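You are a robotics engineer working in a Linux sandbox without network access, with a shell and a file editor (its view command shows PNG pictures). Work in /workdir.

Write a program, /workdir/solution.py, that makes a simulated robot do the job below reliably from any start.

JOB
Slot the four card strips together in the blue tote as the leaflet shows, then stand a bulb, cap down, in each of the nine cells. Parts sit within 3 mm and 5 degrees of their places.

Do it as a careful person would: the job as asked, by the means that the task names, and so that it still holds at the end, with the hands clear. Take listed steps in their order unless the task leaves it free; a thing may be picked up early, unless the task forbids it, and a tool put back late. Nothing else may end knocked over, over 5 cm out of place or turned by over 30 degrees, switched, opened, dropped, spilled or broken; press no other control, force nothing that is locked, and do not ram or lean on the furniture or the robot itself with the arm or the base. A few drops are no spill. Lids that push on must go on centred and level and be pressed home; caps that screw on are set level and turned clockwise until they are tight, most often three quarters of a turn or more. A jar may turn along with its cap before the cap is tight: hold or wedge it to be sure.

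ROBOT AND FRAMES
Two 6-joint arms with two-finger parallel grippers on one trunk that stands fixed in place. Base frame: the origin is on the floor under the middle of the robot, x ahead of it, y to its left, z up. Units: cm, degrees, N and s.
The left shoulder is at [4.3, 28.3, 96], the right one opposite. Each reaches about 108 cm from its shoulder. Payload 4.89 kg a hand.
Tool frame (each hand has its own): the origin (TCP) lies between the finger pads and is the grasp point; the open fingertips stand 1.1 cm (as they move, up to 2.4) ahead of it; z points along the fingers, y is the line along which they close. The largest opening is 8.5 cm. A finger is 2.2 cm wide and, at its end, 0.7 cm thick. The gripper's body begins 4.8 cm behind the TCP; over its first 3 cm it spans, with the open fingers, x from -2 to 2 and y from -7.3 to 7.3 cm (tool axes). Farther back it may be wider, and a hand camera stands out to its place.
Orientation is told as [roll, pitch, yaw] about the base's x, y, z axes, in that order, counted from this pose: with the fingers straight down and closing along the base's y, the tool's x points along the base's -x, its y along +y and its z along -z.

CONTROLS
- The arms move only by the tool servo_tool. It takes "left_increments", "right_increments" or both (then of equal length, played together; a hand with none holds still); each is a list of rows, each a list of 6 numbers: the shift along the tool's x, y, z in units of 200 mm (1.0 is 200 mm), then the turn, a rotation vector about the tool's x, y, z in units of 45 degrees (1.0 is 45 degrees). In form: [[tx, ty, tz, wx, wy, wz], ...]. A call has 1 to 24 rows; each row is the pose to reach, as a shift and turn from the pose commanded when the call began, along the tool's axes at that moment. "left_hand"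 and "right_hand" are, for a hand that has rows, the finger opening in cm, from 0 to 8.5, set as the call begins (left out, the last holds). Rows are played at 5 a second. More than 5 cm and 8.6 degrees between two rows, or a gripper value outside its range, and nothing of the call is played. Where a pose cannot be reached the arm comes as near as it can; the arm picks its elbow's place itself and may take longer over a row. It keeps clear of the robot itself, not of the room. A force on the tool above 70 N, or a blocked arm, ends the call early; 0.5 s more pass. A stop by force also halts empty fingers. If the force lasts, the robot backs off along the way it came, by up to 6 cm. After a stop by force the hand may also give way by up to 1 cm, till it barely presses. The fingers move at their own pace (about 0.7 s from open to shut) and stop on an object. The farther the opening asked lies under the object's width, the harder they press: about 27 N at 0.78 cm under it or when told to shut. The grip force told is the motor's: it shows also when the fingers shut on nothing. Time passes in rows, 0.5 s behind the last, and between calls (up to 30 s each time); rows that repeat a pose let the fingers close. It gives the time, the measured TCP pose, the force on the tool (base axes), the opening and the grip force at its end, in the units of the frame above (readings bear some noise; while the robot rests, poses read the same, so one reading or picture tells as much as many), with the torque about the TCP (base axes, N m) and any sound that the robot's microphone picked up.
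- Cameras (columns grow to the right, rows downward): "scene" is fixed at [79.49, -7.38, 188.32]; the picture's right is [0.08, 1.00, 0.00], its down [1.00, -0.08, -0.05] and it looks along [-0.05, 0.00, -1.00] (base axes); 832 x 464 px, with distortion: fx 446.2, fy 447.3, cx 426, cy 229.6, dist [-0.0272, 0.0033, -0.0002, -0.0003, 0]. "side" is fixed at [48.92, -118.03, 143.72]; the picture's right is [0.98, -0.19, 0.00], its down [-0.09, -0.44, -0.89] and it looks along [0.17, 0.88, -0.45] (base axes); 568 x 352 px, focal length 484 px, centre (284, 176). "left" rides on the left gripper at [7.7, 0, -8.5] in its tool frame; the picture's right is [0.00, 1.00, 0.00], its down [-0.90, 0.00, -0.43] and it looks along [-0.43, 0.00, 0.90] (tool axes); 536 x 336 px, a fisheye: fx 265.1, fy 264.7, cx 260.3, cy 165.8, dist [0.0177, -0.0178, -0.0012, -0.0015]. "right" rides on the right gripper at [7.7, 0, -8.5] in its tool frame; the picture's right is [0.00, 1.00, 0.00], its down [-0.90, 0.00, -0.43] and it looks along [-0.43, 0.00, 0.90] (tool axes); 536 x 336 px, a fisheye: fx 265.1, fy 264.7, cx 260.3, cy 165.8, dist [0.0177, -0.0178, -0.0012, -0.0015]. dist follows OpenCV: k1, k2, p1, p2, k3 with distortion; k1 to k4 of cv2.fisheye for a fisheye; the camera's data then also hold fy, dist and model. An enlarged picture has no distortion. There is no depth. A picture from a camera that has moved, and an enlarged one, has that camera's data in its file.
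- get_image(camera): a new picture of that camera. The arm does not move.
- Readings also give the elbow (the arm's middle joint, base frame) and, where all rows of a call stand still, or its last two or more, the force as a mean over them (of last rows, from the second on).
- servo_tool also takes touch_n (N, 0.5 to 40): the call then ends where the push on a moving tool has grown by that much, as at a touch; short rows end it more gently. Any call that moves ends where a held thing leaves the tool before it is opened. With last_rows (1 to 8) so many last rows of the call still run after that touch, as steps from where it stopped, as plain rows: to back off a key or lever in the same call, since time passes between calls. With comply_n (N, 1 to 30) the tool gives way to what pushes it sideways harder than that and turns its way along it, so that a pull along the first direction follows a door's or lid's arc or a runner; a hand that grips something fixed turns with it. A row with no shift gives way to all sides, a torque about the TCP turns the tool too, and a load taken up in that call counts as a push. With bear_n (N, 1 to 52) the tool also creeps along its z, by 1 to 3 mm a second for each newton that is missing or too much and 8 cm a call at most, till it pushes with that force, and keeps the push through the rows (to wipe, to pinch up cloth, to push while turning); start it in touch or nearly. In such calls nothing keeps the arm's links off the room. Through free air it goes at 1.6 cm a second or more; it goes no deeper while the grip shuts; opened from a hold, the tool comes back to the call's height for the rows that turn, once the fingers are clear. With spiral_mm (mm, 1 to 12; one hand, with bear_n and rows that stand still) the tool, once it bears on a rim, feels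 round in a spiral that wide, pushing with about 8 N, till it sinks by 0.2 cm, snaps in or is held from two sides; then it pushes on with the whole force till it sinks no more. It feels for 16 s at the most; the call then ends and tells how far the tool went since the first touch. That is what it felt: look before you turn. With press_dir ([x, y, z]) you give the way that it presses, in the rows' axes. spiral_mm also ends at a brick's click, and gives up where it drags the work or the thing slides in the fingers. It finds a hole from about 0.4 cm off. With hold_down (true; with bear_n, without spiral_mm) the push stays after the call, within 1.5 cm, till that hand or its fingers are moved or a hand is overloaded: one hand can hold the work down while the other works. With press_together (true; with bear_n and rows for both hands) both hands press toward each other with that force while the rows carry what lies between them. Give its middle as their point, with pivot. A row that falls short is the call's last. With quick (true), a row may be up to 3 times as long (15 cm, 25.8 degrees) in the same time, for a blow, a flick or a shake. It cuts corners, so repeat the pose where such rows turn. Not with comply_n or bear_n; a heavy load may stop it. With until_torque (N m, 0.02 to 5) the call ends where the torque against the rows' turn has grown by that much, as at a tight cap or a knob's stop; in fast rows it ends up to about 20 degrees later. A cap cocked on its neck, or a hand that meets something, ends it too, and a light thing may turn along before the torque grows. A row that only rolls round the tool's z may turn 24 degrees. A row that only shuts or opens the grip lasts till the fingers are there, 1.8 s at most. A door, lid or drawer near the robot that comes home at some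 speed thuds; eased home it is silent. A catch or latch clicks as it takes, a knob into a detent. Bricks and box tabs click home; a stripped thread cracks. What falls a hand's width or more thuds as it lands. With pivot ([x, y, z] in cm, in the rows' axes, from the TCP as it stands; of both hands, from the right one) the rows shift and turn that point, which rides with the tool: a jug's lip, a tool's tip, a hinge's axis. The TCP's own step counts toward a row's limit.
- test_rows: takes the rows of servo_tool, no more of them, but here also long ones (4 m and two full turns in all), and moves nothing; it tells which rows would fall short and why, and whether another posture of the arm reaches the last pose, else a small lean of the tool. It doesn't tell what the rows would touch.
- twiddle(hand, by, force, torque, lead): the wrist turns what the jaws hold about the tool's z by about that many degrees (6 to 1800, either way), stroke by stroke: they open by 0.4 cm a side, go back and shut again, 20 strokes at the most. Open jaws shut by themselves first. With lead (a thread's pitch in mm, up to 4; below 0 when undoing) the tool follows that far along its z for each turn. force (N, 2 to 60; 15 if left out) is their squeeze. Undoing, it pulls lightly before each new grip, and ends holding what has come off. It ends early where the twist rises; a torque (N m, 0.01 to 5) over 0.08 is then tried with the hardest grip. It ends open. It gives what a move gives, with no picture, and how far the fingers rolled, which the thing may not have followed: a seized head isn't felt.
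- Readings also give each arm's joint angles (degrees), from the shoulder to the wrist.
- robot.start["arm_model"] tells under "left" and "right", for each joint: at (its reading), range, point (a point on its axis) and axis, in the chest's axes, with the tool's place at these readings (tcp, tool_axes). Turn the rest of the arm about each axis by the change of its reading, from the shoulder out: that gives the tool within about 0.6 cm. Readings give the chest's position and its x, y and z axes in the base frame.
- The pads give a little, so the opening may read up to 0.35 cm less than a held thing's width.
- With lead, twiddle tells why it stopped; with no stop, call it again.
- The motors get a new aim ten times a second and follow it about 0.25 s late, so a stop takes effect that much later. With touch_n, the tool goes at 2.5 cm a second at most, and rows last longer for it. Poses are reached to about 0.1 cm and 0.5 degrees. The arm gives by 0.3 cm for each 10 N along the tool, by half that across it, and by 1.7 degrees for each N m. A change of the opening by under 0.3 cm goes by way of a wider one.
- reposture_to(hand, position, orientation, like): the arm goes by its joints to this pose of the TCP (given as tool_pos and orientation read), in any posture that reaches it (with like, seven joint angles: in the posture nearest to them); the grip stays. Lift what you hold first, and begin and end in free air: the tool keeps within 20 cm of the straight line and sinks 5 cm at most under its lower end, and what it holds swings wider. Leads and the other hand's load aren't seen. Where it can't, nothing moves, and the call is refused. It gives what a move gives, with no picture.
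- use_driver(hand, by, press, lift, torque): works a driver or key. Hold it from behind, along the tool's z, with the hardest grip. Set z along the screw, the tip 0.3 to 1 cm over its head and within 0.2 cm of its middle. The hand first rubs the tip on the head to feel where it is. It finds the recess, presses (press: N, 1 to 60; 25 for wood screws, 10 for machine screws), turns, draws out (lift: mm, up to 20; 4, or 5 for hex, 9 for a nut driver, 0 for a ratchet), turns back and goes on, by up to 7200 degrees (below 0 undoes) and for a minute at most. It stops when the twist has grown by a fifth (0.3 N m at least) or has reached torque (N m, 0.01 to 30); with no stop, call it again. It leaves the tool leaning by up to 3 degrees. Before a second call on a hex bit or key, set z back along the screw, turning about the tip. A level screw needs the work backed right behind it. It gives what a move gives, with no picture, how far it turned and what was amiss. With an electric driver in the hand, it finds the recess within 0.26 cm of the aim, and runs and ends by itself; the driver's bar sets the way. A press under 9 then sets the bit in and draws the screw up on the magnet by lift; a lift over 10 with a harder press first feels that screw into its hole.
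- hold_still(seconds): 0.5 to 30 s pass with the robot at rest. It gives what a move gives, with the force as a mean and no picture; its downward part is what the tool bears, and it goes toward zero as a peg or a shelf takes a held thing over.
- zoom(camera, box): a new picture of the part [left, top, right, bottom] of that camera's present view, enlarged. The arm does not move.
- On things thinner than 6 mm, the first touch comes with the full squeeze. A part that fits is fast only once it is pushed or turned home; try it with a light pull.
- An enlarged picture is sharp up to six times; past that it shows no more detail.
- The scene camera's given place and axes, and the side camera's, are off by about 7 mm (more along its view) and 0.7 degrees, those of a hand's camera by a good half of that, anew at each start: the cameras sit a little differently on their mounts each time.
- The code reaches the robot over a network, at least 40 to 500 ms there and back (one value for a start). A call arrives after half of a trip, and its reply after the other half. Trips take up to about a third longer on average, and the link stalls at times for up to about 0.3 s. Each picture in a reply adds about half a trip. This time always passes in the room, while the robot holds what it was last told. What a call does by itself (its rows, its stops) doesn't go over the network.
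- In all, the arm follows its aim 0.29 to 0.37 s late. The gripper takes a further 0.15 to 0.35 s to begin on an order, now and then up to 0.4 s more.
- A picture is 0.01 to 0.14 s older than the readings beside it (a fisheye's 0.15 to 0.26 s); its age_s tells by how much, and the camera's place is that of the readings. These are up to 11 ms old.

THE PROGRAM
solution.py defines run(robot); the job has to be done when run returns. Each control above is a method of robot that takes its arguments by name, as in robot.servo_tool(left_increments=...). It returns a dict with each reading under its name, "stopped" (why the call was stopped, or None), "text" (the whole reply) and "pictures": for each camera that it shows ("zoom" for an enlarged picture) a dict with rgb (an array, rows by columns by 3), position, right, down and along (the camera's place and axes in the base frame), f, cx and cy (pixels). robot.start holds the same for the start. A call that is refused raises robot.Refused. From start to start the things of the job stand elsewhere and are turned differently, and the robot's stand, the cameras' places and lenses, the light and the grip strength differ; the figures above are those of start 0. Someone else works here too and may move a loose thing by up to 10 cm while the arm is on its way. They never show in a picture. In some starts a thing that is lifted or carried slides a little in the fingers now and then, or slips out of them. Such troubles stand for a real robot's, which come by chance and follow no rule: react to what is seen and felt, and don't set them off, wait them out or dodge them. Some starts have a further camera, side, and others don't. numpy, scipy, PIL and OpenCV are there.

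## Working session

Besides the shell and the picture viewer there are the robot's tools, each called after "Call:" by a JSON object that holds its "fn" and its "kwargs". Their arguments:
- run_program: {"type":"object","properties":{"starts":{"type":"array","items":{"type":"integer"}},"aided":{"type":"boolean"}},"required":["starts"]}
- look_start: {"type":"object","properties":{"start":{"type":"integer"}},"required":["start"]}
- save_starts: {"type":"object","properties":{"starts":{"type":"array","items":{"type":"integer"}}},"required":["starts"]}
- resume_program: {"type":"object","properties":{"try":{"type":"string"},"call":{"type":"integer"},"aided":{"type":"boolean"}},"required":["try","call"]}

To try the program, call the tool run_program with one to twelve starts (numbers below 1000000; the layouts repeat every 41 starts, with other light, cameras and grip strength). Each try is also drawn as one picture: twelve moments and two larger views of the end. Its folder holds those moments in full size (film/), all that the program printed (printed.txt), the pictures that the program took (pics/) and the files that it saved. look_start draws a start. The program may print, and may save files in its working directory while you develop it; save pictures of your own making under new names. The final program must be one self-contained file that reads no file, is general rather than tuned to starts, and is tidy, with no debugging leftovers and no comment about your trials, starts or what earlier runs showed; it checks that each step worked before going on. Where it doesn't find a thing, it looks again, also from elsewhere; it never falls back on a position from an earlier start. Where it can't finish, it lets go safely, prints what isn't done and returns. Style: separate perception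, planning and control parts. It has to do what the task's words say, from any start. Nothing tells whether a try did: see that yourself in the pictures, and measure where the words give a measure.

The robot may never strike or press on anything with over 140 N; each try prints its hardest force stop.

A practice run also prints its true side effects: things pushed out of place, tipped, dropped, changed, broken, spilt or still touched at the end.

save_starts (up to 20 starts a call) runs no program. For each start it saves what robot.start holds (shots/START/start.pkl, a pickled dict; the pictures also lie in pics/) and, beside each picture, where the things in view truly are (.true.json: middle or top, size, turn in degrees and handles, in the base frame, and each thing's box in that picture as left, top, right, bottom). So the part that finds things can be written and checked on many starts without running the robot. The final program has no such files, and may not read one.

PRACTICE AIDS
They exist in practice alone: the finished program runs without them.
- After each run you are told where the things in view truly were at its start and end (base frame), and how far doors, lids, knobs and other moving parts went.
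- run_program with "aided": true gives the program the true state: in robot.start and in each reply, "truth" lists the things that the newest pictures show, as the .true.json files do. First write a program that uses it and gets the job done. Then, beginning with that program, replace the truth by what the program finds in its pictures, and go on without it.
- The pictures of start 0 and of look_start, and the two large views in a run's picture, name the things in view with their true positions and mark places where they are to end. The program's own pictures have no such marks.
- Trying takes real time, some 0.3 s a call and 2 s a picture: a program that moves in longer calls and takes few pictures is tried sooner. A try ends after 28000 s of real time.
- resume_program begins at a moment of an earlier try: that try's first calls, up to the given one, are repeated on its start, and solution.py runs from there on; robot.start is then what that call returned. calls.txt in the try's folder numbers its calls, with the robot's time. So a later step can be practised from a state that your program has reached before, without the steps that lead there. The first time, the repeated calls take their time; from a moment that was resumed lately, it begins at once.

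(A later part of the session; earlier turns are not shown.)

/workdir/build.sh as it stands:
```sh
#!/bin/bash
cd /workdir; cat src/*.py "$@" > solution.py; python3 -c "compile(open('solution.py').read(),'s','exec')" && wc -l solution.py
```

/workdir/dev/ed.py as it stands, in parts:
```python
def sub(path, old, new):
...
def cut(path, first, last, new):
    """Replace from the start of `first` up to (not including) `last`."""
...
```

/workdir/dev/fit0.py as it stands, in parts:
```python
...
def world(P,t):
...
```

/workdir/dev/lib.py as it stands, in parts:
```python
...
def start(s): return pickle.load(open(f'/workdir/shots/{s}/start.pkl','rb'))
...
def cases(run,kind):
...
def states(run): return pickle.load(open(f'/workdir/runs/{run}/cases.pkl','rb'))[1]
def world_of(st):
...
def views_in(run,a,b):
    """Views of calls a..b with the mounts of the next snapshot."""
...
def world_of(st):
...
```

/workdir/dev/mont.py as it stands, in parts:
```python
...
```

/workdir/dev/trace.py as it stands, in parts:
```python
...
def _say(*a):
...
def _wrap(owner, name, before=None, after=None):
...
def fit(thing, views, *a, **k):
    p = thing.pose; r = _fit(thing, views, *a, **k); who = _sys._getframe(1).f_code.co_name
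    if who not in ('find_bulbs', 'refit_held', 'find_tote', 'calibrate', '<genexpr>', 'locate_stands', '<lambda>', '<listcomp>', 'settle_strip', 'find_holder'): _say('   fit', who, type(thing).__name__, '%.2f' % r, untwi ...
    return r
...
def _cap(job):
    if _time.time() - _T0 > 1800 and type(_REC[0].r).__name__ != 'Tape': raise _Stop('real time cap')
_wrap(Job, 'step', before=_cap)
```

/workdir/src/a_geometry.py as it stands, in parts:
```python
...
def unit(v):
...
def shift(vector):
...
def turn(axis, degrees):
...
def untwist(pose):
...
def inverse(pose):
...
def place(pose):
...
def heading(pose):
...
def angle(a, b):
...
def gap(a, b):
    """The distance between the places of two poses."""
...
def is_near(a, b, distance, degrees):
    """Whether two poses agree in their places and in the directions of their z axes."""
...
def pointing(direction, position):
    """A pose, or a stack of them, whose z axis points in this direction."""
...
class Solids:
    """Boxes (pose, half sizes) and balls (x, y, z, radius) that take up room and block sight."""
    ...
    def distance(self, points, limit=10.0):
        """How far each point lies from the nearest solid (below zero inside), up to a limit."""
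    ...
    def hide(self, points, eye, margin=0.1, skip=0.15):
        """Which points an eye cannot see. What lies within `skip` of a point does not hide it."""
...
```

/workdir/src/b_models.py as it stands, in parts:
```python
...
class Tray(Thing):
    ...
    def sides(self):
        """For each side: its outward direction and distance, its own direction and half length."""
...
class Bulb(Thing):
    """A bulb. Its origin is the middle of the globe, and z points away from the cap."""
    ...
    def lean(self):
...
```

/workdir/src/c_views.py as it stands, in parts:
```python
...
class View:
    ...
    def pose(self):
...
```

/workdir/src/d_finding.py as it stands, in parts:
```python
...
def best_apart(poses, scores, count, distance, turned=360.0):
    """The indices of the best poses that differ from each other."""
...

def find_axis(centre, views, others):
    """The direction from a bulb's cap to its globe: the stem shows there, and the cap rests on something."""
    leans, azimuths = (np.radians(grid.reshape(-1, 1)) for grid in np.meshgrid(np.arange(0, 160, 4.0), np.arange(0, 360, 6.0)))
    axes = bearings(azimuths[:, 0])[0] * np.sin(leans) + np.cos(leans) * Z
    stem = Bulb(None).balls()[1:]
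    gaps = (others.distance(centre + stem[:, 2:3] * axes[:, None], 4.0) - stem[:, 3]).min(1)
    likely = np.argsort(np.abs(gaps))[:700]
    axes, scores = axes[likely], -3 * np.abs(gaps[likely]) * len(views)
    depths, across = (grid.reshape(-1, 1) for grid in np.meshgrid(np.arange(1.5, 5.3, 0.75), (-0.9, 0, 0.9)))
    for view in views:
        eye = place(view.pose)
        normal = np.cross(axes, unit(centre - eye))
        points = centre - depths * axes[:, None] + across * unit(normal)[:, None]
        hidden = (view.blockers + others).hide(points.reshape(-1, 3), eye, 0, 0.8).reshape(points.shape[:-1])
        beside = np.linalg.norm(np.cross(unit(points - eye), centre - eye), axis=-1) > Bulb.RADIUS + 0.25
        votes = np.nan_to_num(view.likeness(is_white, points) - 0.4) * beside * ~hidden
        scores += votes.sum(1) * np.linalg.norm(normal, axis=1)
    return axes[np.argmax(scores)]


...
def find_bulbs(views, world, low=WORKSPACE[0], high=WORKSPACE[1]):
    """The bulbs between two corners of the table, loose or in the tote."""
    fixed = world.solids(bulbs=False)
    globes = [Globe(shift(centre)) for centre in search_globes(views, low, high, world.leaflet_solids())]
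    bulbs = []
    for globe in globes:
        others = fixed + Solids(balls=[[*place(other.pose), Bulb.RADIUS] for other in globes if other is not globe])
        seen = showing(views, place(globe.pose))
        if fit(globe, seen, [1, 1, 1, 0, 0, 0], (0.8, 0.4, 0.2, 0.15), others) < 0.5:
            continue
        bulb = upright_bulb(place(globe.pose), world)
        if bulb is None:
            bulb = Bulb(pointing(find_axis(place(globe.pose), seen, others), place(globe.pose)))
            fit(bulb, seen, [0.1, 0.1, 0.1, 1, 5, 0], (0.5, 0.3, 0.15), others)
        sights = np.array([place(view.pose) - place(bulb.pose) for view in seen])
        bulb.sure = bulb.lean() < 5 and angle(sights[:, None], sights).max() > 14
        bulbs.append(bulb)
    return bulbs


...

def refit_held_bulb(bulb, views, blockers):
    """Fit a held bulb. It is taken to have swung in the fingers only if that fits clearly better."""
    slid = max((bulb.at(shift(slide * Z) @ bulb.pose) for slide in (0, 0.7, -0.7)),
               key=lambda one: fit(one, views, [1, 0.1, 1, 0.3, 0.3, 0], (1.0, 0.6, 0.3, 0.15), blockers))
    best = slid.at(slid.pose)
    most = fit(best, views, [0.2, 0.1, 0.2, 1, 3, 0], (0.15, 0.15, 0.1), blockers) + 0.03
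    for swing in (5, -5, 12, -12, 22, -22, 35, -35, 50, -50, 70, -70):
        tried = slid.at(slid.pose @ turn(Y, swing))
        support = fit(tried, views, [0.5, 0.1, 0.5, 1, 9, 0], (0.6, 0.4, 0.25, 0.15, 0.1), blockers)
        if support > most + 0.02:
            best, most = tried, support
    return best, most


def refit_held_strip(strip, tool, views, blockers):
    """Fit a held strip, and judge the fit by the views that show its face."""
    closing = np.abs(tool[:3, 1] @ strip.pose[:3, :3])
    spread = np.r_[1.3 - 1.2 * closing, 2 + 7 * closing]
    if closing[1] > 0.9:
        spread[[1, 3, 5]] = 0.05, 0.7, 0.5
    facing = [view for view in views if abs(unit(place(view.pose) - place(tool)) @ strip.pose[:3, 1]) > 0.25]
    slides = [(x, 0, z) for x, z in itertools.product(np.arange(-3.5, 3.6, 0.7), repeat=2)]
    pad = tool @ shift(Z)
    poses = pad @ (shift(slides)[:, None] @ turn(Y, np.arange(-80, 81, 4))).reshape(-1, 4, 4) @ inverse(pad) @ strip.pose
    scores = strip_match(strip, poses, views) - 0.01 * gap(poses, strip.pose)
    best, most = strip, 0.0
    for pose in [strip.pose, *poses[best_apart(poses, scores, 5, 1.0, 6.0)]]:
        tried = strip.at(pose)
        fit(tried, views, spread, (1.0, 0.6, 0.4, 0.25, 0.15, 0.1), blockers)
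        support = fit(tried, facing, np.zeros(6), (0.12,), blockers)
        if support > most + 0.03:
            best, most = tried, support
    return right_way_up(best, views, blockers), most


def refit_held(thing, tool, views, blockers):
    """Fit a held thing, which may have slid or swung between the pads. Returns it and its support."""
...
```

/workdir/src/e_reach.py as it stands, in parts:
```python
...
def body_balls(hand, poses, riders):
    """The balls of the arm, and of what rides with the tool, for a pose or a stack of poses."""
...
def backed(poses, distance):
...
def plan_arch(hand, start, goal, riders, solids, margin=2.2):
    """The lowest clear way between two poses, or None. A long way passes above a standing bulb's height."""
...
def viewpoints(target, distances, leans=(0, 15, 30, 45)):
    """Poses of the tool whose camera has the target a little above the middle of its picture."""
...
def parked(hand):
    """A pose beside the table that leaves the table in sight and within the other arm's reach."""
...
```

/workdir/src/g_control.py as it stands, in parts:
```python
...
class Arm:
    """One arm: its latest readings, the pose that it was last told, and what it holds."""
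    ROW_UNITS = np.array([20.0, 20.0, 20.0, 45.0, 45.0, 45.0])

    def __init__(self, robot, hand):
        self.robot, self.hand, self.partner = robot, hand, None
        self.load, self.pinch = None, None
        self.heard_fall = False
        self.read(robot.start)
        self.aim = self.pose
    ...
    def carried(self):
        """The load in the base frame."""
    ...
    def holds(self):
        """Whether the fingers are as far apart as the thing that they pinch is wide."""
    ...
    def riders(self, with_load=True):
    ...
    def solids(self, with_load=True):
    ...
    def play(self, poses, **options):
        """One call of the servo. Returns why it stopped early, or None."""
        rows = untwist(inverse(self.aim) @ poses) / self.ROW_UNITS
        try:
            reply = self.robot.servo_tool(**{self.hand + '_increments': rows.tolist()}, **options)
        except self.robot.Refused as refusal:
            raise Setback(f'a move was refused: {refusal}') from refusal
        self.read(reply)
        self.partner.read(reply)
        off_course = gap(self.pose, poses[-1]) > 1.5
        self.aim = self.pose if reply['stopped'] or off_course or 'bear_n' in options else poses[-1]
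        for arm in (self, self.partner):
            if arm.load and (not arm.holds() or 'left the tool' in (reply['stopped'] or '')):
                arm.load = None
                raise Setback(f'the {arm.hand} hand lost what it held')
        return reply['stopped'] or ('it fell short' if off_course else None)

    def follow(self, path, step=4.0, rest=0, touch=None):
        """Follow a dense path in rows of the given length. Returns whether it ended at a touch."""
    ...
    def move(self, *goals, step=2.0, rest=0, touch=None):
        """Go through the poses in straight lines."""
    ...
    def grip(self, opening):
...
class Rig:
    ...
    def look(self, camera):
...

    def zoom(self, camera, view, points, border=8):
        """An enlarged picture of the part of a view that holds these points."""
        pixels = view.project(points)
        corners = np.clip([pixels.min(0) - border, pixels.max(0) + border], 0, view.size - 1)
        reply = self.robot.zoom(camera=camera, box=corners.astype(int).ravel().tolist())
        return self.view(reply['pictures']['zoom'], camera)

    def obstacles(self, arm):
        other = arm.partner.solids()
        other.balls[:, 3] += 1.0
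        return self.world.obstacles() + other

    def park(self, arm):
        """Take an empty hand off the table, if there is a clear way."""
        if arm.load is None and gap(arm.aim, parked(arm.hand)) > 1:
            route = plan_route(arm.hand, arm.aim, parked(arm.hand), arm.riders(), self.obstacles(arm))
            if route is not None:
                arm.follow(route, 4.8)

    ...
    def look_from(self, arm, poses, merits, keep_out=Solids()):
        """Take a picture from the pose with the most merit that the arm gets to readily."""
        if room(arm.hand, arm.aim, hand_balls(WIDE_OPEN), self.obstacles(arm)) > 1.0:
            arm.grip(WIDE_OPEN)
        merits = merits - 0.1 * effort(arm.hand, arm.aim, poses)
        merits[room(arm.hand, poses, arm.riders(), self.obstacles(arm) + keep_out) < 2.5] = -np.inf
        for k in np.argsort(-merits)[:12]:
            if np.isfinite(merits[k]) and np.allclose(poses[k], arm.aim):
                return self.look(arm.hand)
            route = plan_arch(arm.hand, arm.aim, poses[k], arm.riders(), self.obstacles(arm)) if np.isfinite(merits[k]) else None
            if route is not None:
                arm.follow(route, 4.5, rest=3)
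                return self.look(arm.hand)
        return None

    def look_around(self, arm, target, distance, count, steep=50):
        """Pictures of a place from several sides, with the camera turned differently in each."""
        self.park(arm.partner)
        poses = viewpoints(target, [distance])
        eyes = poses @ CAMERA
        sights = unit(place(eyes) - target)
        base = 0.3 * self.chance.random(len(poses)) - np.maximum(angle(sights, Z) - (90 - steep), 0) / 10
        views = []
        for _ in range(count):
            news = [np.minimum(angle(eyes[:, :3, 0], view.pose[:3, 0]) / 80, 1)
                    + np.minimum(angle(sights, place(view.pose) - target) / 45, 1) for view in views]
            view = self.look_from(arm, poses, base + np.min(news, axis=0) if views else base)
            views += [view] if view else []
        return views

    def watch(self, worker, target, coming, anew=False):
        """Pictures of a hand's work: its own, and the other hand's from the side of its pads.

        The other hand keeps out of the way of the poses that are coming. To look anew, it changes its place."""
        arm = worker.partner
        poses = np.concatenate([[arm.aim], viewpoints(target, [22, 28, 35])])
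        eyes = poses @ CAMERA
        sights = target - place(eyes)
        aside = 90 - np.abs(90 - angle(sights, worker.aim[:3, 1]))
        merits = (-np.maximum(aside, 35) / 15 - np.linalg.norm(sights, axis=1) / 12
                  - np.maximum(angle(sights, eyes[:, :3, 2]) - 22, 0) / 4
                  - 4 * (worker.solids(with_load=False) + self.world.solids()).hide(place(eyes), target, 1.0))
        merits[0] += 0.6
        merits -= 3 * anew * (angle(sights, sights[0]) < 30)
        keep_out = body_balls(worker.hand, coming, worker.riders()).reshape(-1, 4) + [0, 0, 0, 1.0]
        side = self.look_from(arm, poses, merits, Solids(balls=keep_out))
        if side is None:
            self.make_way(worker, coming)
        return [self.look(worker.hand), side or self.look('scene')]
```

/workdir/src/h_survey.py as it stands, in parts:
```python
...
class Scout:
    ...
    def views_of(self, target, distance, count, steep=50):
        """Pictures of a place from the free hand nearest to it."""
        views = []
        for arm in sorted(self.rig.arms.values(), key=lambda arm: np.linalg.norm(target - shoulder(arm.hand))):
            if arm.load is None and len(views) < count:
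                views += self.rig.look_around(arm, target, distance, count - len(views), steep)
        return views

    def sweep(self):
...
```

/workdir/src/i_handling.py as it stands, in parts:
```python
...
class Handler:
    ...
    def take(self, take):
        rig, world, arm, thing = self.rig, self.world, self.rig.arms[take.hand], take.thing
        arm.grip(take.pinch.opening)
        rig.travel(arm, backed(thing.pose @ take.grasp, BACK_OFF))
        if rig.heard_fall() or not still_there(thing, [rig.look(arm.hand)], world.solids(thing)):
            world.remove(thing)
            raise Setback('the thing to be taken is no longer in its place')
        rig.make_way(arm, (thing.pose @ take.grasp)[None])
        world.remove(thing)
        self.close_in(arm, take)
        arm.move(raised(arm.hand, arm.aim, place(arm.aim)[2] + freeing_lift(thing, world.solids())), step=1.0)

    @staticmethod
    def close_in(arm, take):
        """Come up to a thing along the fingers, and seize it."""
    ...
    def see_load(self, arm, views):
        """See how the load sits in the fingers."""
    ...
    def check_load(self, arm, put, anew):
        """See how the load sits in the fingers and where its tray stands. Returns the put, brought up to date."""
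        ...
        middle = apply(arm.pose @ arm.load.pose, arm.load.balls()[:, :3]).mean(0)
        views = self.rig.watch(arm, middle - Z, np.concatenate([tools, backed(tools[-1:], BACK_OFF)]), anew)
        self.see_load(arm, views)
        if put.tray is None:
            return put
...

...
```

View /workdir/view/m.png

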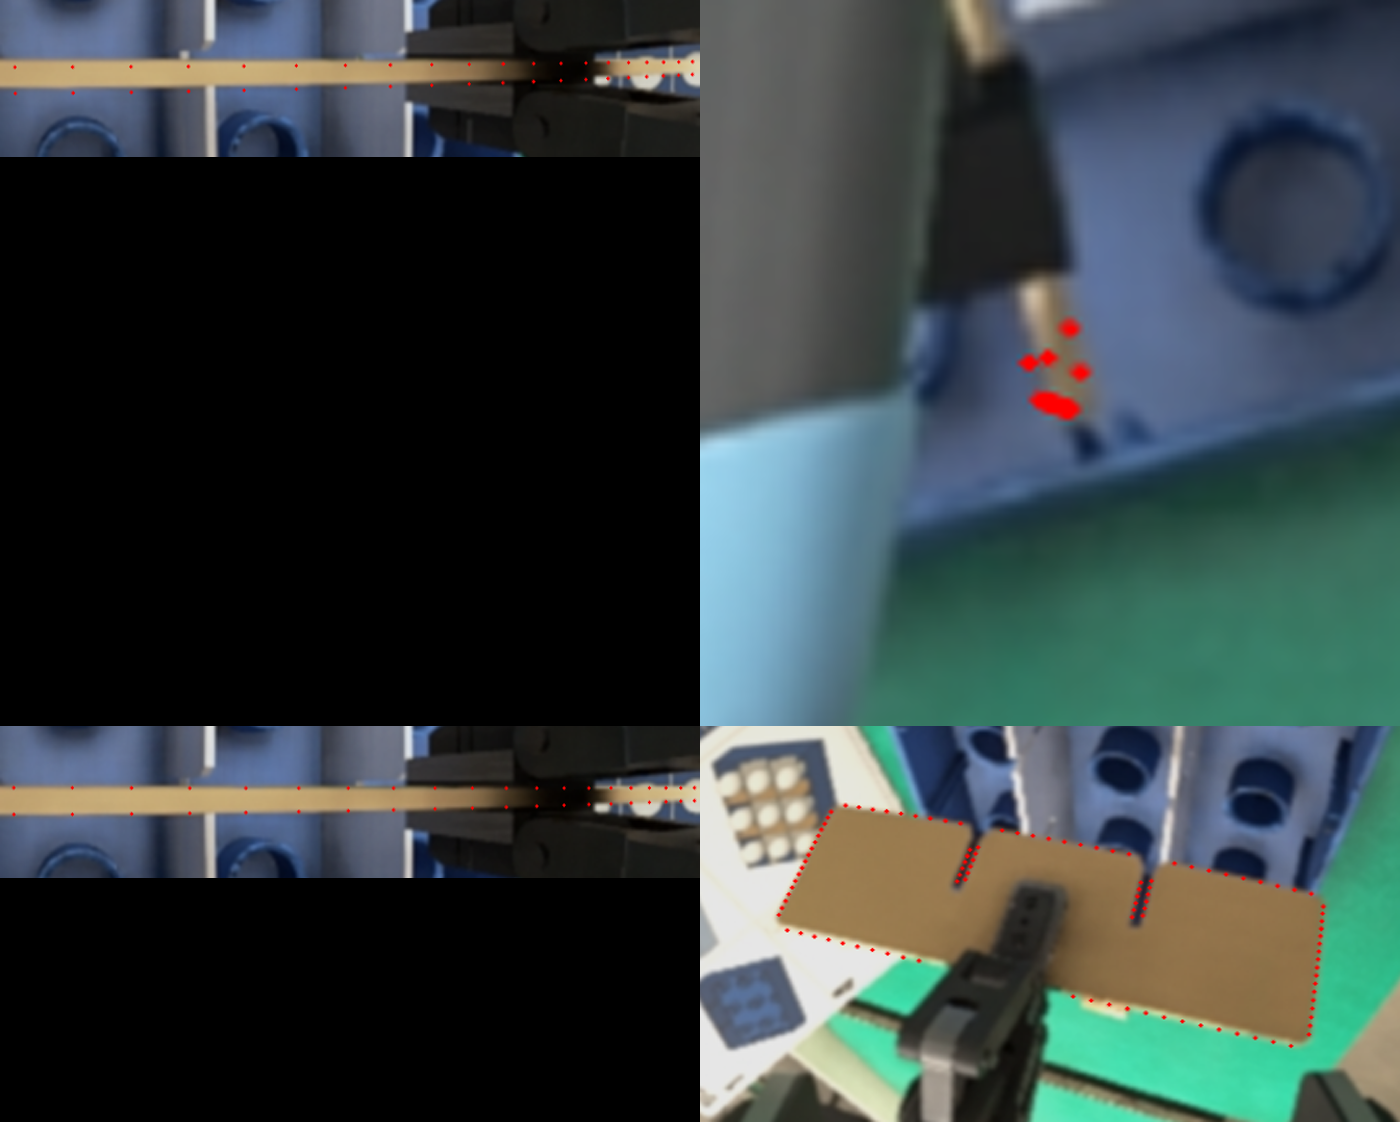

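```bash
cd /workdir/dev; python3 - <<'E'
from ed import *
sub('g_','''        off_course = gap(self.pose, poses[-1]) > 1.5
        self.aim = self.pose if reply['stopped'] or off_course or 'bear_n' in options else poses[-1]
''','''        off_course = gap(self.pose, poses[-1]) > 1.5 + 0.01 * gap(self.aim, poses[-1])
        pressing = np.linalg.norm(self.force) > 3 and not (reply['stopped'] or off_course or 'bear_n' in options)
        self.aim = poses[-1] if pressing else self.pose
''')
sub('g_','''    """One arm: its latest readings, the pose that it was last told, and what it holds."""''',
'''    """One arm: its latest readings, and what it holds.

    Moves count from `aim`: the measured pose, or the one last told while the tool presses on something."""''')
sub('g_',"gap(arm.aim, parked(arm.hand)) > 1:","gap(arm.aim, parked(arm.hand)) > 2:")
cut('g_','    def zoom(','    def obstacles','')
cut('g_','''        for k in np.argsort(-merits)[:12]:''','    def look_around','''        for k in np.argsort(-merits)[:min(np.isfinite(merits).sum(), 12)]:
            if is_near(poses[k], arm.aim, 0.5, 1):
                return self.look(arm.hand)
            route = plan_arch(arm.hand, arm.aim, poses[k], arm.riders(), self.obstacles(arm))
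            if route is not None:
                arm.follow(route, 4.5, rest=3)
                return self.look(arm.hand)
        return None

''')
cut('g_','    def watch(',None,'''    def look_along(self, line, worker, target, coming, anew=False):
        """A picture of a hand's work from the other hand, as nearly along a line as can be; or None.

        The other hand keeps out of the way of the poses that are coming. To look anew, it changes its place."""
        arm = worker.partner
        poses = np.concatenate([[arm.aim], viewpoints(target, [22, 28, 35])])
        eyes = poses @ CAMERA
        sights = target - place(eyes)
        aside = 90 - np.abs(90 - angle(sights, line))
        merits = (-np.maximum(aside, 35) / 15 - np.linalg.norm(sights, axis=1) / 12
                  - np.maximum(angle(sights, eyes[:, :3, 2]) - 22, 0) / 4
                  - 4 * (worker.solids(with_load=False) + self.world.solids()).hide(place(eyes), target, 1.0))
        merits[0] += 0.6
        merits -= 3 * anew * (angle(sights, sights[0]) < 30)
        keep_out = Solids(balls=body_balls(worker.hand, coming, worker.riders()).reshape(-1, 4) + [0, 0, 0, 1.0])
        view = self.look_from(arm, poses, merits, keep_out)
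        if view is None:
            self.park(arm)
            view = self.look_from(arm, poses, merits, keep_out)
        return view

    def watch(self, worker, target, coming, anew=False):
        """Pictures of a hand's work: its own, and one from the side of its pads."""
        side = self.look_along(worker.aim[:3, 1], worker, target, coming, anew)
        return [self.look(worker.hand), side or self.look('scene')]


''')
sub('i_','''        views = self.rig.watch(arm, middle - Z, np.concatenate([tools, backed(tools[-1:], BACK_OFF)]), anew)
        self.see_load(arm, views)
''','''        coming = np.concatenate([tools, backed(tools[-1:], BACK_OFF)])
        views = self.rig.watch(arm, middle - Z, coming, anew)
        if isinstance(arm.load, Bulb) and (anew or not arm.load.sure):
            across = np.cross(arm.carried().pose[:3, 2], middle - place(views[-1].pose))
            views += filter(None, [self.rig.look_along(across, arm, middle - Z, coming)])
        self.see_load(arm, views)
''')
sub('i_','''        self.close_in(arm, take)
        arm.move(raised''','''        self.close_in(arm, take)
        if isinstance(thing, Bulb):
            arm.load.sure = thing.lean() < 5
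        arm.move(raised''')
cut('d_','def refit_held_bulb','def refit_held_strip','''def refit_held_bulb(bulb, views, blockers):
    """Fit a held bulb. It is taken to have swung in the fingers only if that fits clearly better.

    How far it points toward a pad is fitted only if it is seen from two sides."""
    slid = max((bulb.at(shift(slide * Z) @ bulb.pose) for slide in (0, 0.7, -0.7)),
               key=lambda one: fit(one, views, [1, 0.1, 1, 0.3, 0.3, 0], (1.0, 0.6, 0.3, 0.15), blockers))
    tips, give = ((0, 12, -12), 9) if len(views) > 2 else ((0,), 1)
    best = slid.at(slid.pose)
    most = fit(best, views, [0.2, 0.1, 0.2, give, max(give, 3), 0], (0.15, 0.15, 0.1), blockers) + 0.03
    for swing, tip in itertools.product((5, -5, 12, -12, 22, -22, 35, -35, 50, -50, 70, -70), tips):
        tried = slid.at(slid.pose @ turn(Y, swing) @ turn(X, tip))
        support = fit(tried, views, [0.5, 0.1, 0.5, give, 9, 0], (0.6, 0.4, 0.25, 0.15, 0.1), blockers)
        if support > most + 0.02:
            best, most = tried, support
    return best, most


''')
E
cat > /tmp/a.py <<'E'
import sys; sys.path.insert(0,'/workdir/dev')
from lib import *
C=[c for c in cases('015_start20','held') if c[0]>=349]
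for i,t,tool,VV,bl,T in C:
    ax=t.pose[:3,2]; s=unit(place(VV[1].pose)-place(t.pose)); print(i,VV[1].cam,s@tool[:3,:3], place(t.pose))
def moved(v,M):
    o=copy.copy(v); o.given=M@v.given; o.blockers=v.blockers.moved(M); return o
i,t,tool,VV,bl,T=C[0]
for c in C[1:]:
    M=tool@inverse(c[2]); t0=time.time()
    r,s=refit_held(t,tool,VV+[moved(c[3][1],M)],bl)
    print(c[0],'%.2f'%s,untwist(inverse(t.pose)@r.pose),'tilt %.1f'%r.lean(),'%.1fs'%(time.time()-t0))
print([x for x in T if 'pearl' in x['name'] and x['centre'][2]>85][:1])
E
python3 /tmp/a.py; sed -n 1,177p ../src/a_geometry.py | grep -n "^def \|^class \|^    def "; grep -n -A8 "^def pointing" ../src/a_geometry.py
```

```text
349 left [ 0.44 -0.86  0.26] [72.85 -7.68 89.78]
354 left [ 0.53 -0.8   0.26] [72.8  -7.64 89.74]
370 left [ 0.69 -0.39  0.6 ] [72.8  -7.8  89.76]
374 left [ 0.46 -0.84  0.28] [ 74.53 -38.66  86.22]
380 left [ 0.54 -0.81  0.23] [72.86 -7.81 89.66]
396 left [ 0.92 -0.36 -0.15] [72.93 -7.7  89.71]
412 left [ 0.54 -0.81  0.23] [72.89 -7.58 89.82]
435 left [ 0.54 -0.81  0.22] [72.84 -7.55 89.77]
459 left [ 0.54 -0.77  0.33] [72.97 -7.74 89.69]
475 left [ 0.92 -0.38 -0.09] [72.85 -7.7  89.8 ]
491 left [ 0.52 -0.81  0.27] [72.91 -7.64 89.75]
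507 left [ 0.92 -0.39 -0.09] [72.86 -7.75 89.71]
354 0.83 [-0.03  0.16  0.19 -3.09  7.19  0.22] tilt 7.8 6.0s
370 0.87 [ -0.01   0.14   0.18 -11.83  11.57  -0.17] tilt 16.4 5.9s
374 0.88 [-0.01  0.15  0.18 -7.67  9.76 -0.17] tilt 12.3 5.9s
380 0.86 [-0.02  0.14  0.17 -9.96 11.08  0.44] tilt 14.8 5.9s
396 0.85 [ -0.01   0.13   0.14 -12.12  12.06   1.27] tilt 17.0 5.7s
412 0.87 [-0.03  0.15  0.17 -9.35 10.83  0.41] tilt 14.2 6.1s
435 0.85 [-0.01  0.15  0.18 -9.89 11.29  0.44] tilt 14.9 5.8s
459 0.79 [-0.03  0.15  0.16 -2.07  7.07  0.22] tilt 7.3 6.0s
475 0.84 [-0.02  0.13  0.13 -3.15  7.87  0.13] tilt 8.4 5.8s
491 0.84 [ 0.01  0.15  0.18 -8.24 10.75  0.37] tilt 13.4 5.9s
507 0.82 [-0.01  0.12  0.15 -4.14  8.57  0.18] tilt 9.4 5.5s
[{'name': 'pearl bulb', 'centre': [72.8, -7.2, 88.1], 'size': [4.9, 4.9, 8.8], 'yaw': -89.0, 'tilt': 17, 'foot_top_z': [83.1, 93.1]}]
27:def unit(v):
32:def frame(rotation, position):
40:def shift(vector):
44:def turn(axis, degrees):
50:def twist(step):
56:def untwist(pose):
61:def inverse(pose):
66:def apply(pose, points):
71:def place(pose):
75:def standing(x, y, yaw=0.0, z=TABLE):
79:def heading(pose):
83:def angle(a, b):
87:def gap(a, b):
92:def is_near(a, b, distance, degrees):
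97:def pointing(direction, position):
104:def circle(count):
109:def between(a, b, steps):
114:class Solids:
117:    def __init__(self, boxes=(), balls=()):
121:    def __add__(self, other):
124:    def moved(self, pose):
128:    def distance(self, points, limit=10.0):
153:    def hide(self, points, eye, margin=0.1, skip=0.15):
173:def box(low, high):
97:def pointing(direction, position):
98-    """A pose, or a stack of them, whose z axis points in this direction."""
99-    z = unit(direction)
100-    x = unit(np.cross(np.where(np.abs(z[..., 2:]) < 0.9, Z, Y), z))
101-    return frame(np.stack([x, np.cross(z, x), z], -1), position)
102-
103-
104-def circle(count):
105-    angles = np.linspace(0, 2 * np.pi, count, endpoint=False)
```

```bash
cd /workdir/dev; python3 - <<'E'
from ed import *
sub('d_','''def find_axis(centre, views, others):
    """The direction from a bulb's cap to its globe: the stem shows there, and the cap rests on something."""''',
'''def likely_leans(centre, views, others):
    """The likeliest poses of a bulb with its globe here: the stem shows, and the cap rests on something."""''')
sub('d_','''    return axes[np.argmax(scores)]
''','''    return pointing(axes[best_apart(shift(axes), scores, 4, np.radians(9))], centre)
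''')
sub('d_','''            bulb = Bulb(pointing(find_axis(place(globe.pose), seen, others), place(globe.pose)))
            fit(bulb, seen, [0.1, 0.1, 0.1, 1, 5, 0], (0.5, 0.3, 0.15), others)
''','''            tries = [Bulb(pose) for pose in likely_leans(place(globe.pose), seen, others)]
            supports = [fit(tried, seen, [0.1, 0.1, 0.1, 1, 5, 0], (0.5, 0.3, 0.15), others) for tried in tries]
            print([(round(t.lean()),round(heading(t.pose)),round(s,2)) for t,s in zip(tries,supports)])
            bulb = tries[np.argmax(supports - 0.015 * np.arange(len(tries)))]
''')
E
sed -n 32,38p ../src/a_geometry.py; grep -l "closer Bulb" ../runs/01[2-5]*/log.txt | wc -l
cat > /tmp/a.py <<'E'
import sys; sys.path.insert(0,'/workdir/dev')
from lib import *
import re
for f in sorted(glob.glob('/workdir/runs/01[45]*/log.txt')):
    run=f.split('/')[-2]
    for l in open(f):
        if 'closer Bulb' in l:
            i=int(l.split()[0]); V,_=views_in(run,i-5,i); V=V[-2:]
            w=world_of([s for s in states(run) if s['i']==i][0]); m=np.array([float(x) for x in re.search(r'\[(.*?)\]',l).group(1).split()])
            found=[b for b in find_bulbs(V,w,m[:2]-4,m[:2]+4) if np.linalg.norm(place(b.pose)-m)<3]
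            T=min([t for v in V for t in v.truth if 'pearl' in t['name']],key=lambda t:np.linalg.norm(np.array(t['centre'])-m))
            print(run,i,[(round(b.lean()),place(b.pose)-1.97*b.pose[:3,2]-T['centre']) for b in found],T['tilt'],l[l.index('err'):].strip()[:26])
E
python3 /tmp/a.py
```

```text
def frame(rotation, position):
    """The pose, or the stack of poses, with these rotation matrices and positions."""
    rotation, position = np.asarray(rotation, float), np.asarray(position, float)
    pose = np.zeros(np.broadcast_shapes(rotation.shape[:-2], position.shape[:-1]) + (4, 4))
    pose[..., :3, :3], pose[..., :3, 3], pose[..., 3, 3] = rotation, position, 1
    return pose

9
[(76, 87, np.float64(0.98)), (84, 85, np.float64(0.93)), (76, 86, np.float64(0.98)), (92, 81, np.float64(0.8))]
014_start15 366 [(76, array([-0.11,  0.14, -0.03]))] 79 err [-0.11  0.14 -0.03] tr
[(77, 0, np.float64(0.89)), (88, -1, np.float64(0.7)), (77, 1, np.float64(0.89)), (77, -1, np.float64(0.88))]
014_start3 115 [(77, array([0.01, 0.17, 0.05]))] 79 err [0.01 0.17 0.05] true 
[(80, 0, np.float64(0.93)), (76, -6, np.float64(0.67)), (92, 2, np.float64(0.67)), (76, 2, np.float64(0.82))]
014_start3 137 [(80, array([0.  , 0.13, 0.05]))] 79 err [0.   0.13 0.05] true 
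[(79, -179, np.float64(0.96)), (88, -171, np.float64(0.62)), (77, -178, np.float64(0.93)), (77, 180, np.float64(0.94))]
014_start34 277 [(79, array([-0.01, -0.07,  0.04]))] 79 err [-0.01 -0.08  0.04] tr
[(77, 86, np.float64(0.96)), (84, 84, np.float64(0.76)), (77, 86, np.float64(0.97)), (69, 83, np.float64(0.76))]
014_start34 301 [(77, array([-0.01, -0.04, -0.02]))] 78 err [-0.01 -0.04 -0.02] tr
[(77, -113, np.float64(0.85)), (83, -114, np.float64(0.66)), (83, -112, np.float64(0.77)), (77, -115, np.float64(0.82))]
014_start38 300 [(77, array([ 0.07, -0.07,  0.04]))] 79 err [ 0.07 -0.06  0.04] tr
[(77, 84, np.float64(0.98)), (84, 80, np.float64(0.82)), (83, 86, np.float64(0.81)), (76, 75, np.float64(0.56))]
014_start38 326 [(77, array([ 0.03, -0.05,  0.07]))] 78 err [ 0.03 -0.05  0.07] tr
[(80, 90, np.float64(0.87)), (72, 85, np.float64(0.76)), (88, 95, np.float64(0.68)), (73, 90, np.float64(0.82))]
015_start18 289 [(80, array([-0.05,  0.08,  0.07]))] 79 err [-0.05  0.08  0.07] tr
[(76, 38, np.float64(0.93)), (83, 43, np.float64(0.9)), (76, 25, np.float64(0.55)), (77, 40, np.float64(0.93))]
015_start19 305 [(76, array([ 0.23,  0.04, -0.07]))] 79 err [ 0.22  0.04 -0.06] tr
[(76, -90, np.float64(0.93)), (88, -87, np.float64(0.7)), (96, -86, np.float64(0.67)), (76, -91, np.float64(0.88))]
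015_start2 121 [(76, array([-0.1 , -0.13,  0.04]))] 79 err [-0.1  -0.12  0.04] tr
[(77, -37, np.float64(0.96)), (77, -38, np.float64(0.94)), (84, -33, np.float64(0.83)), (83, -36, np.float64(0.78))]
015_start20 211 [(77, array([ 0.07, -0.18,  0.06]))] 78 err [ 0.07 -0.18  0.06] tr
[(88, -176, np.float64(0.67)), (76, -178, np.float64(0.89)), (72, 180, np.float64(0.9)), (64, 179, np.float64(0.84))]
015_start20 338 [(76, array([ 0.06, -0.1 ,  0.09]))] 72 err [ 0.17 -0.16  0.52] tr
[(79, -6, np.float64(0.93)), (73, -4, np.float64(0.82)), (88, -2, np.float64(0.67)), (72, -10, np.float64(0.73))]
015_start26 176 [(79, array([ 0.02, -0.09,  0.  ]))] 78 err [ 0.02 -0.09  0.  ] tr
```

```bash
cd /workdir/dev; python3 - <<'E'
from ed import *
sub('d_','''            print([(round(t.lean()),round(heading(t.pose)),round(s,2)) for t,s in zip(tries,supports)])
''','')
sub('d_','''        if fit(globe, seen, [1, 1, 1, 0, 0, 0], (0.8, 0.4, 0.2, 0.15), others) < 0.5:
            continue
''','''        support = fit(globe, seen, [1, 1, 1, 0, 0, 0], (0.8, 0.4, 0.2, 0.15), others)
        if support < 0.5 or fixed.distance(place(globe.pose)[None])[0] < Bulb.RADIUS - 1.0:
            continue
''')
sub('h_','''        """Pictures of a place from the free hand nearest to it."""''','''        """Pictures of a place from the free hand nearest to it, or else from above."""''')
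sub('h_','''                views += self.rig.look_around(arm, target, distance, count - len(views), steep)
        return views
''','''                views += self.rig.look_around(arm, target, distance, count - len(views), steep)
        return views or [self.rig.look('scene')]
''')
E
cat drop.py; sed -n '/^class Tray/,/^class Strip/p' ../src/b_models.py
```

```text
# ---- development: drop strips on purpose, and stop when they are all home ----
_follow = Arm.follow; _DROPS = {'left': 4, 'rng': None, 'at': None}
def _dropping(s, path, step=4.0, rest=0, touch=None):
    d = _DROPS
    if d['rng'] is None: d['rng'] = np.random.default_rng(int(abs(s.robot.start['left_contact_force'][0] * 977 + s.robot.start['right_tool_pos'][0] * 1e4)))
    if isinstance(s.load, Strip) and d['left'] and step == 3.0 and gap(s.aim, path[-1]) > 10 and s.pinch is FACES and d['at'] != len(_WORLD[0].grooves):
        d['left'] -= 1; d['at'] = len(_WORLD[0].grooves); k = int(d['rng'].uniform(0.02, 1) * (len(path) - 2)) + 1
        _follow(s, path[:k], step); _say('DROP at', k, 'of', len(path), place(s.carried().pose)); s.grip(1.2)
    return _follow(s, path, step, rest, touch)
Arm.follow = _dropping
_WORLD = [None]
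def _strips_only(job):
    _WORLD[0] = job.world
    if len(job.world.grooves) == 4: raise _Stop('strips home')
_wrap(Job, 'step', before=_strips_only)
Scout.locate_bulbs = lambda self, scene, views: self.world.sort_bulbs(find_bulbs([scene] + views[-2:], self.world))
class Tray(Thing):
    """A tray with three by three sockets for bulbs. Its origin is the middle of its underside."""
    CELLS = list(itertools.product((-1, 0, 1), repeat=2))

    def socket(self, cell, height):
        return np.array([cell[0] * self.PITCH[0], cell[1] * self.PITCH[1], height])

    def seat(self, cell):
        """The pose of a bulb that stands in a cell's socket."""
        return self.pose @ shift(self.socket(cell, self.FLOOR + Bulb.FOOT))

    def covers(self, point):
        return np.all(np.abs(apply(inverse(self.pose), [point])[0, :2]) < self.HALF)

    def sides(self):
        """For each side: its outward direction and distance, its own direction and half length."""
        return [(sign * out, self.HALF[k], along, self.HALF[1 - k])
                for k, (out, along) in enumerate([(X, Y), (Y, X)]) for sign in (1, -1)]

    def socket_outlines(self, eye, colour):
        return [ring(self.socket(cell, self.SOCKET_TOP), radius, sign, eye, colour)
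                for cell in self.CELLS for radius, sign in zip(self.SOCKET_RADII, (-1, 1))]

    def socket_boxes(self):
        corner = np.array([self.SOCKET_RADII[1], self.SOCKET_RADII[1], 0]) * 0.93
        return [box(self.socket(cell, 0) - corner, self.socket(cell, self.SOCKET_TOP) + corner)
                for cell in self.CELLS]


class Tote(Tray):
    HALF, HEIGHT, WALL, FLOOR = (12.4, 11.5), 5.6, 0.37, 0.4
    PITCH, SOCKET_TOP, SOCKET_RADII = (8.0, 7.4), 2.62, (1.385, 1.74)
    GROOVES = list(itertools.product(('white', 'brown'), (-1, 1)))

    def pattern(self):
        inside = np.vstack([rectangle(10.4, 9.5, 4), rectangle(5, 5, 2, 2)])
        return [(inside, is_blue, 1), (rectangle(14.9, 14, 4), is_blue, -1)]

    def walls(self):
        boxes = []
        for out, distance, along, half in self.sides():
            middle = out * (distance - self.WALL / 2) + Z * self.HEIGHT / 2
            boxes.append((shift(middle), np.abs(out) * self.WALL / 2 + along * half + Z * self.HEIGHT / 2))
        return boxes

    def shape(self):
        floor = box([-self.HALF[0], -self.HALF[1], 0], [*self.HALF, self.FLOOR])
        return Solids(self.walls() + [floor] + self.socket_boxes())

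    def outline(self, eye, coarse):
        rows = []
        for out, distance, along, half in self.sides():
            ends = np.outer([-1, 1], along) * (half - 0.7) + out * distance
            top = ends + Z * self.HEIGHT
            if eye @ out < distance:
                rows.append(edge(*top, out + Z, eye, BLUENESS))
                if not coarse and eye @ out < distance - 2:
                    rows.append(edge(*(top - out * self.WALL), -out, eye, BRIGHT_BLUE))
            else:
                rows.append(edge(*ends, out - Z, eye, BLUENESS, 0.6 if coarse else 2.0))
                if not coarse and eye @ out > distance + 2:
                    rows.append(edge(*top, out, eye, BRIGHT_BLUE))
        if not coarse:
            rings = np.vstack(self.socket_outlines(eye, BRIGHT_BLUE))
            rows.append(rings[~Solids(self.walls()).hide(rings[:, :3], eye)])
        return np.vstack(rows)

    def groove(self, key):
        """The pose of a strip that is home in one of the two pairs of grooves for its colour."""
        colour, side = key
        height = self.FLOOR + Strip.HEIGHT / 2
        if colour == 'white':
            return self.pose @ shift([0, side * self.PITCH[1] / 2, height])
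        return self.pose @ shift([side * self.PITCH[0] / 2, 0, height]) @ turn(Z, 90)


class Carrier(Tray):
    HALF, FLOOR = (10.8, 10.8), 0.6
    PITCH, SOCKET_TOP, SOCKET_RADII = (8.0, 8.0), 2.8, (1.42, 1.97)

    def pattern(self):
        inside = np.vstack([rectangle(9.6, 9.6), rectangle(4, 4, 0, 3)])
        return [(inside, is_dark, 1), (rectangle(12.2, 12.2), is_plain, -1)]

    def shape(self):
        return Solids([box([-self.HALF[0], -self.HALF[1], 0], [*self.HALF, self.FLOOR])] + self.socket_boxes())

    def outline(self, eye, coarse):
        rows = []
        for out, distance, along, half in self.sides():
            ends = np.outer([-1, 1], along) * (half - 0.5) + out * distance
            far = eye @ out < distance
            rows.append(edge(*(ends + Z * self.FLOOR * far), out + (Z if far else -Z), eye, NOT_GREEN,
                             0.6 if coarse else 1.5))
        return np.vstack(rows if coarse else rows + self.socket_outlines(eye, REDNESS))


class Strip(Thing):
```

```bash
cd /workdir; cat > dev/dropb.py <<'E'


# ---- development: drop bulbs on purpose ----
_follow = Arm.follow; _DROPS = {'left': 3, 'rng': None, 'at': None}
def _dropping(s, path, step=4.0, rest=0, touch=None):
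    d = _DROPS
    if d['rng'] is None: d['rng'] = np.random.default_rng(int(abs(s.robot.start['left_contact_force'][0] * 977 + s.robot.start['right_tool_pos'][0] * 1e4)))
    n = len(_WORLD[0].cells)
    if isinstance(s.load, Bulb) and d['left'] and step == 3.0 and gap(s.aim, path[-1]) > 10 and n >= 7 - 2 * d['left'] and d['at'] != n:
        d['left'] -= 1; d['at'] = n; k = int(d['rng'].uniform(0.05, 1) * (len(path) - 2)) + 1
        _follow(s, path[:k], step); _say('DROP at', k, 'of', len(path), place(s.carried().pose)); s.grip(5.6)
    return _follow(s, path, step, rest, touch)
Arm.follow = _dropping
_WORLD = [None]
def _note(job): _WORLD[0] = job.world
_wrap(Job, 'step', before=_note)
E
sed -i 's/> 1800 and/> 2700 and/; s/who not in (/who not in ("refit_held_bulb", "refit_held_strip", /' dev/trace.py; ./build.sh dev/rec.py dev/trace.py dev/dropb.py
```

```text
2549 solution.py
```

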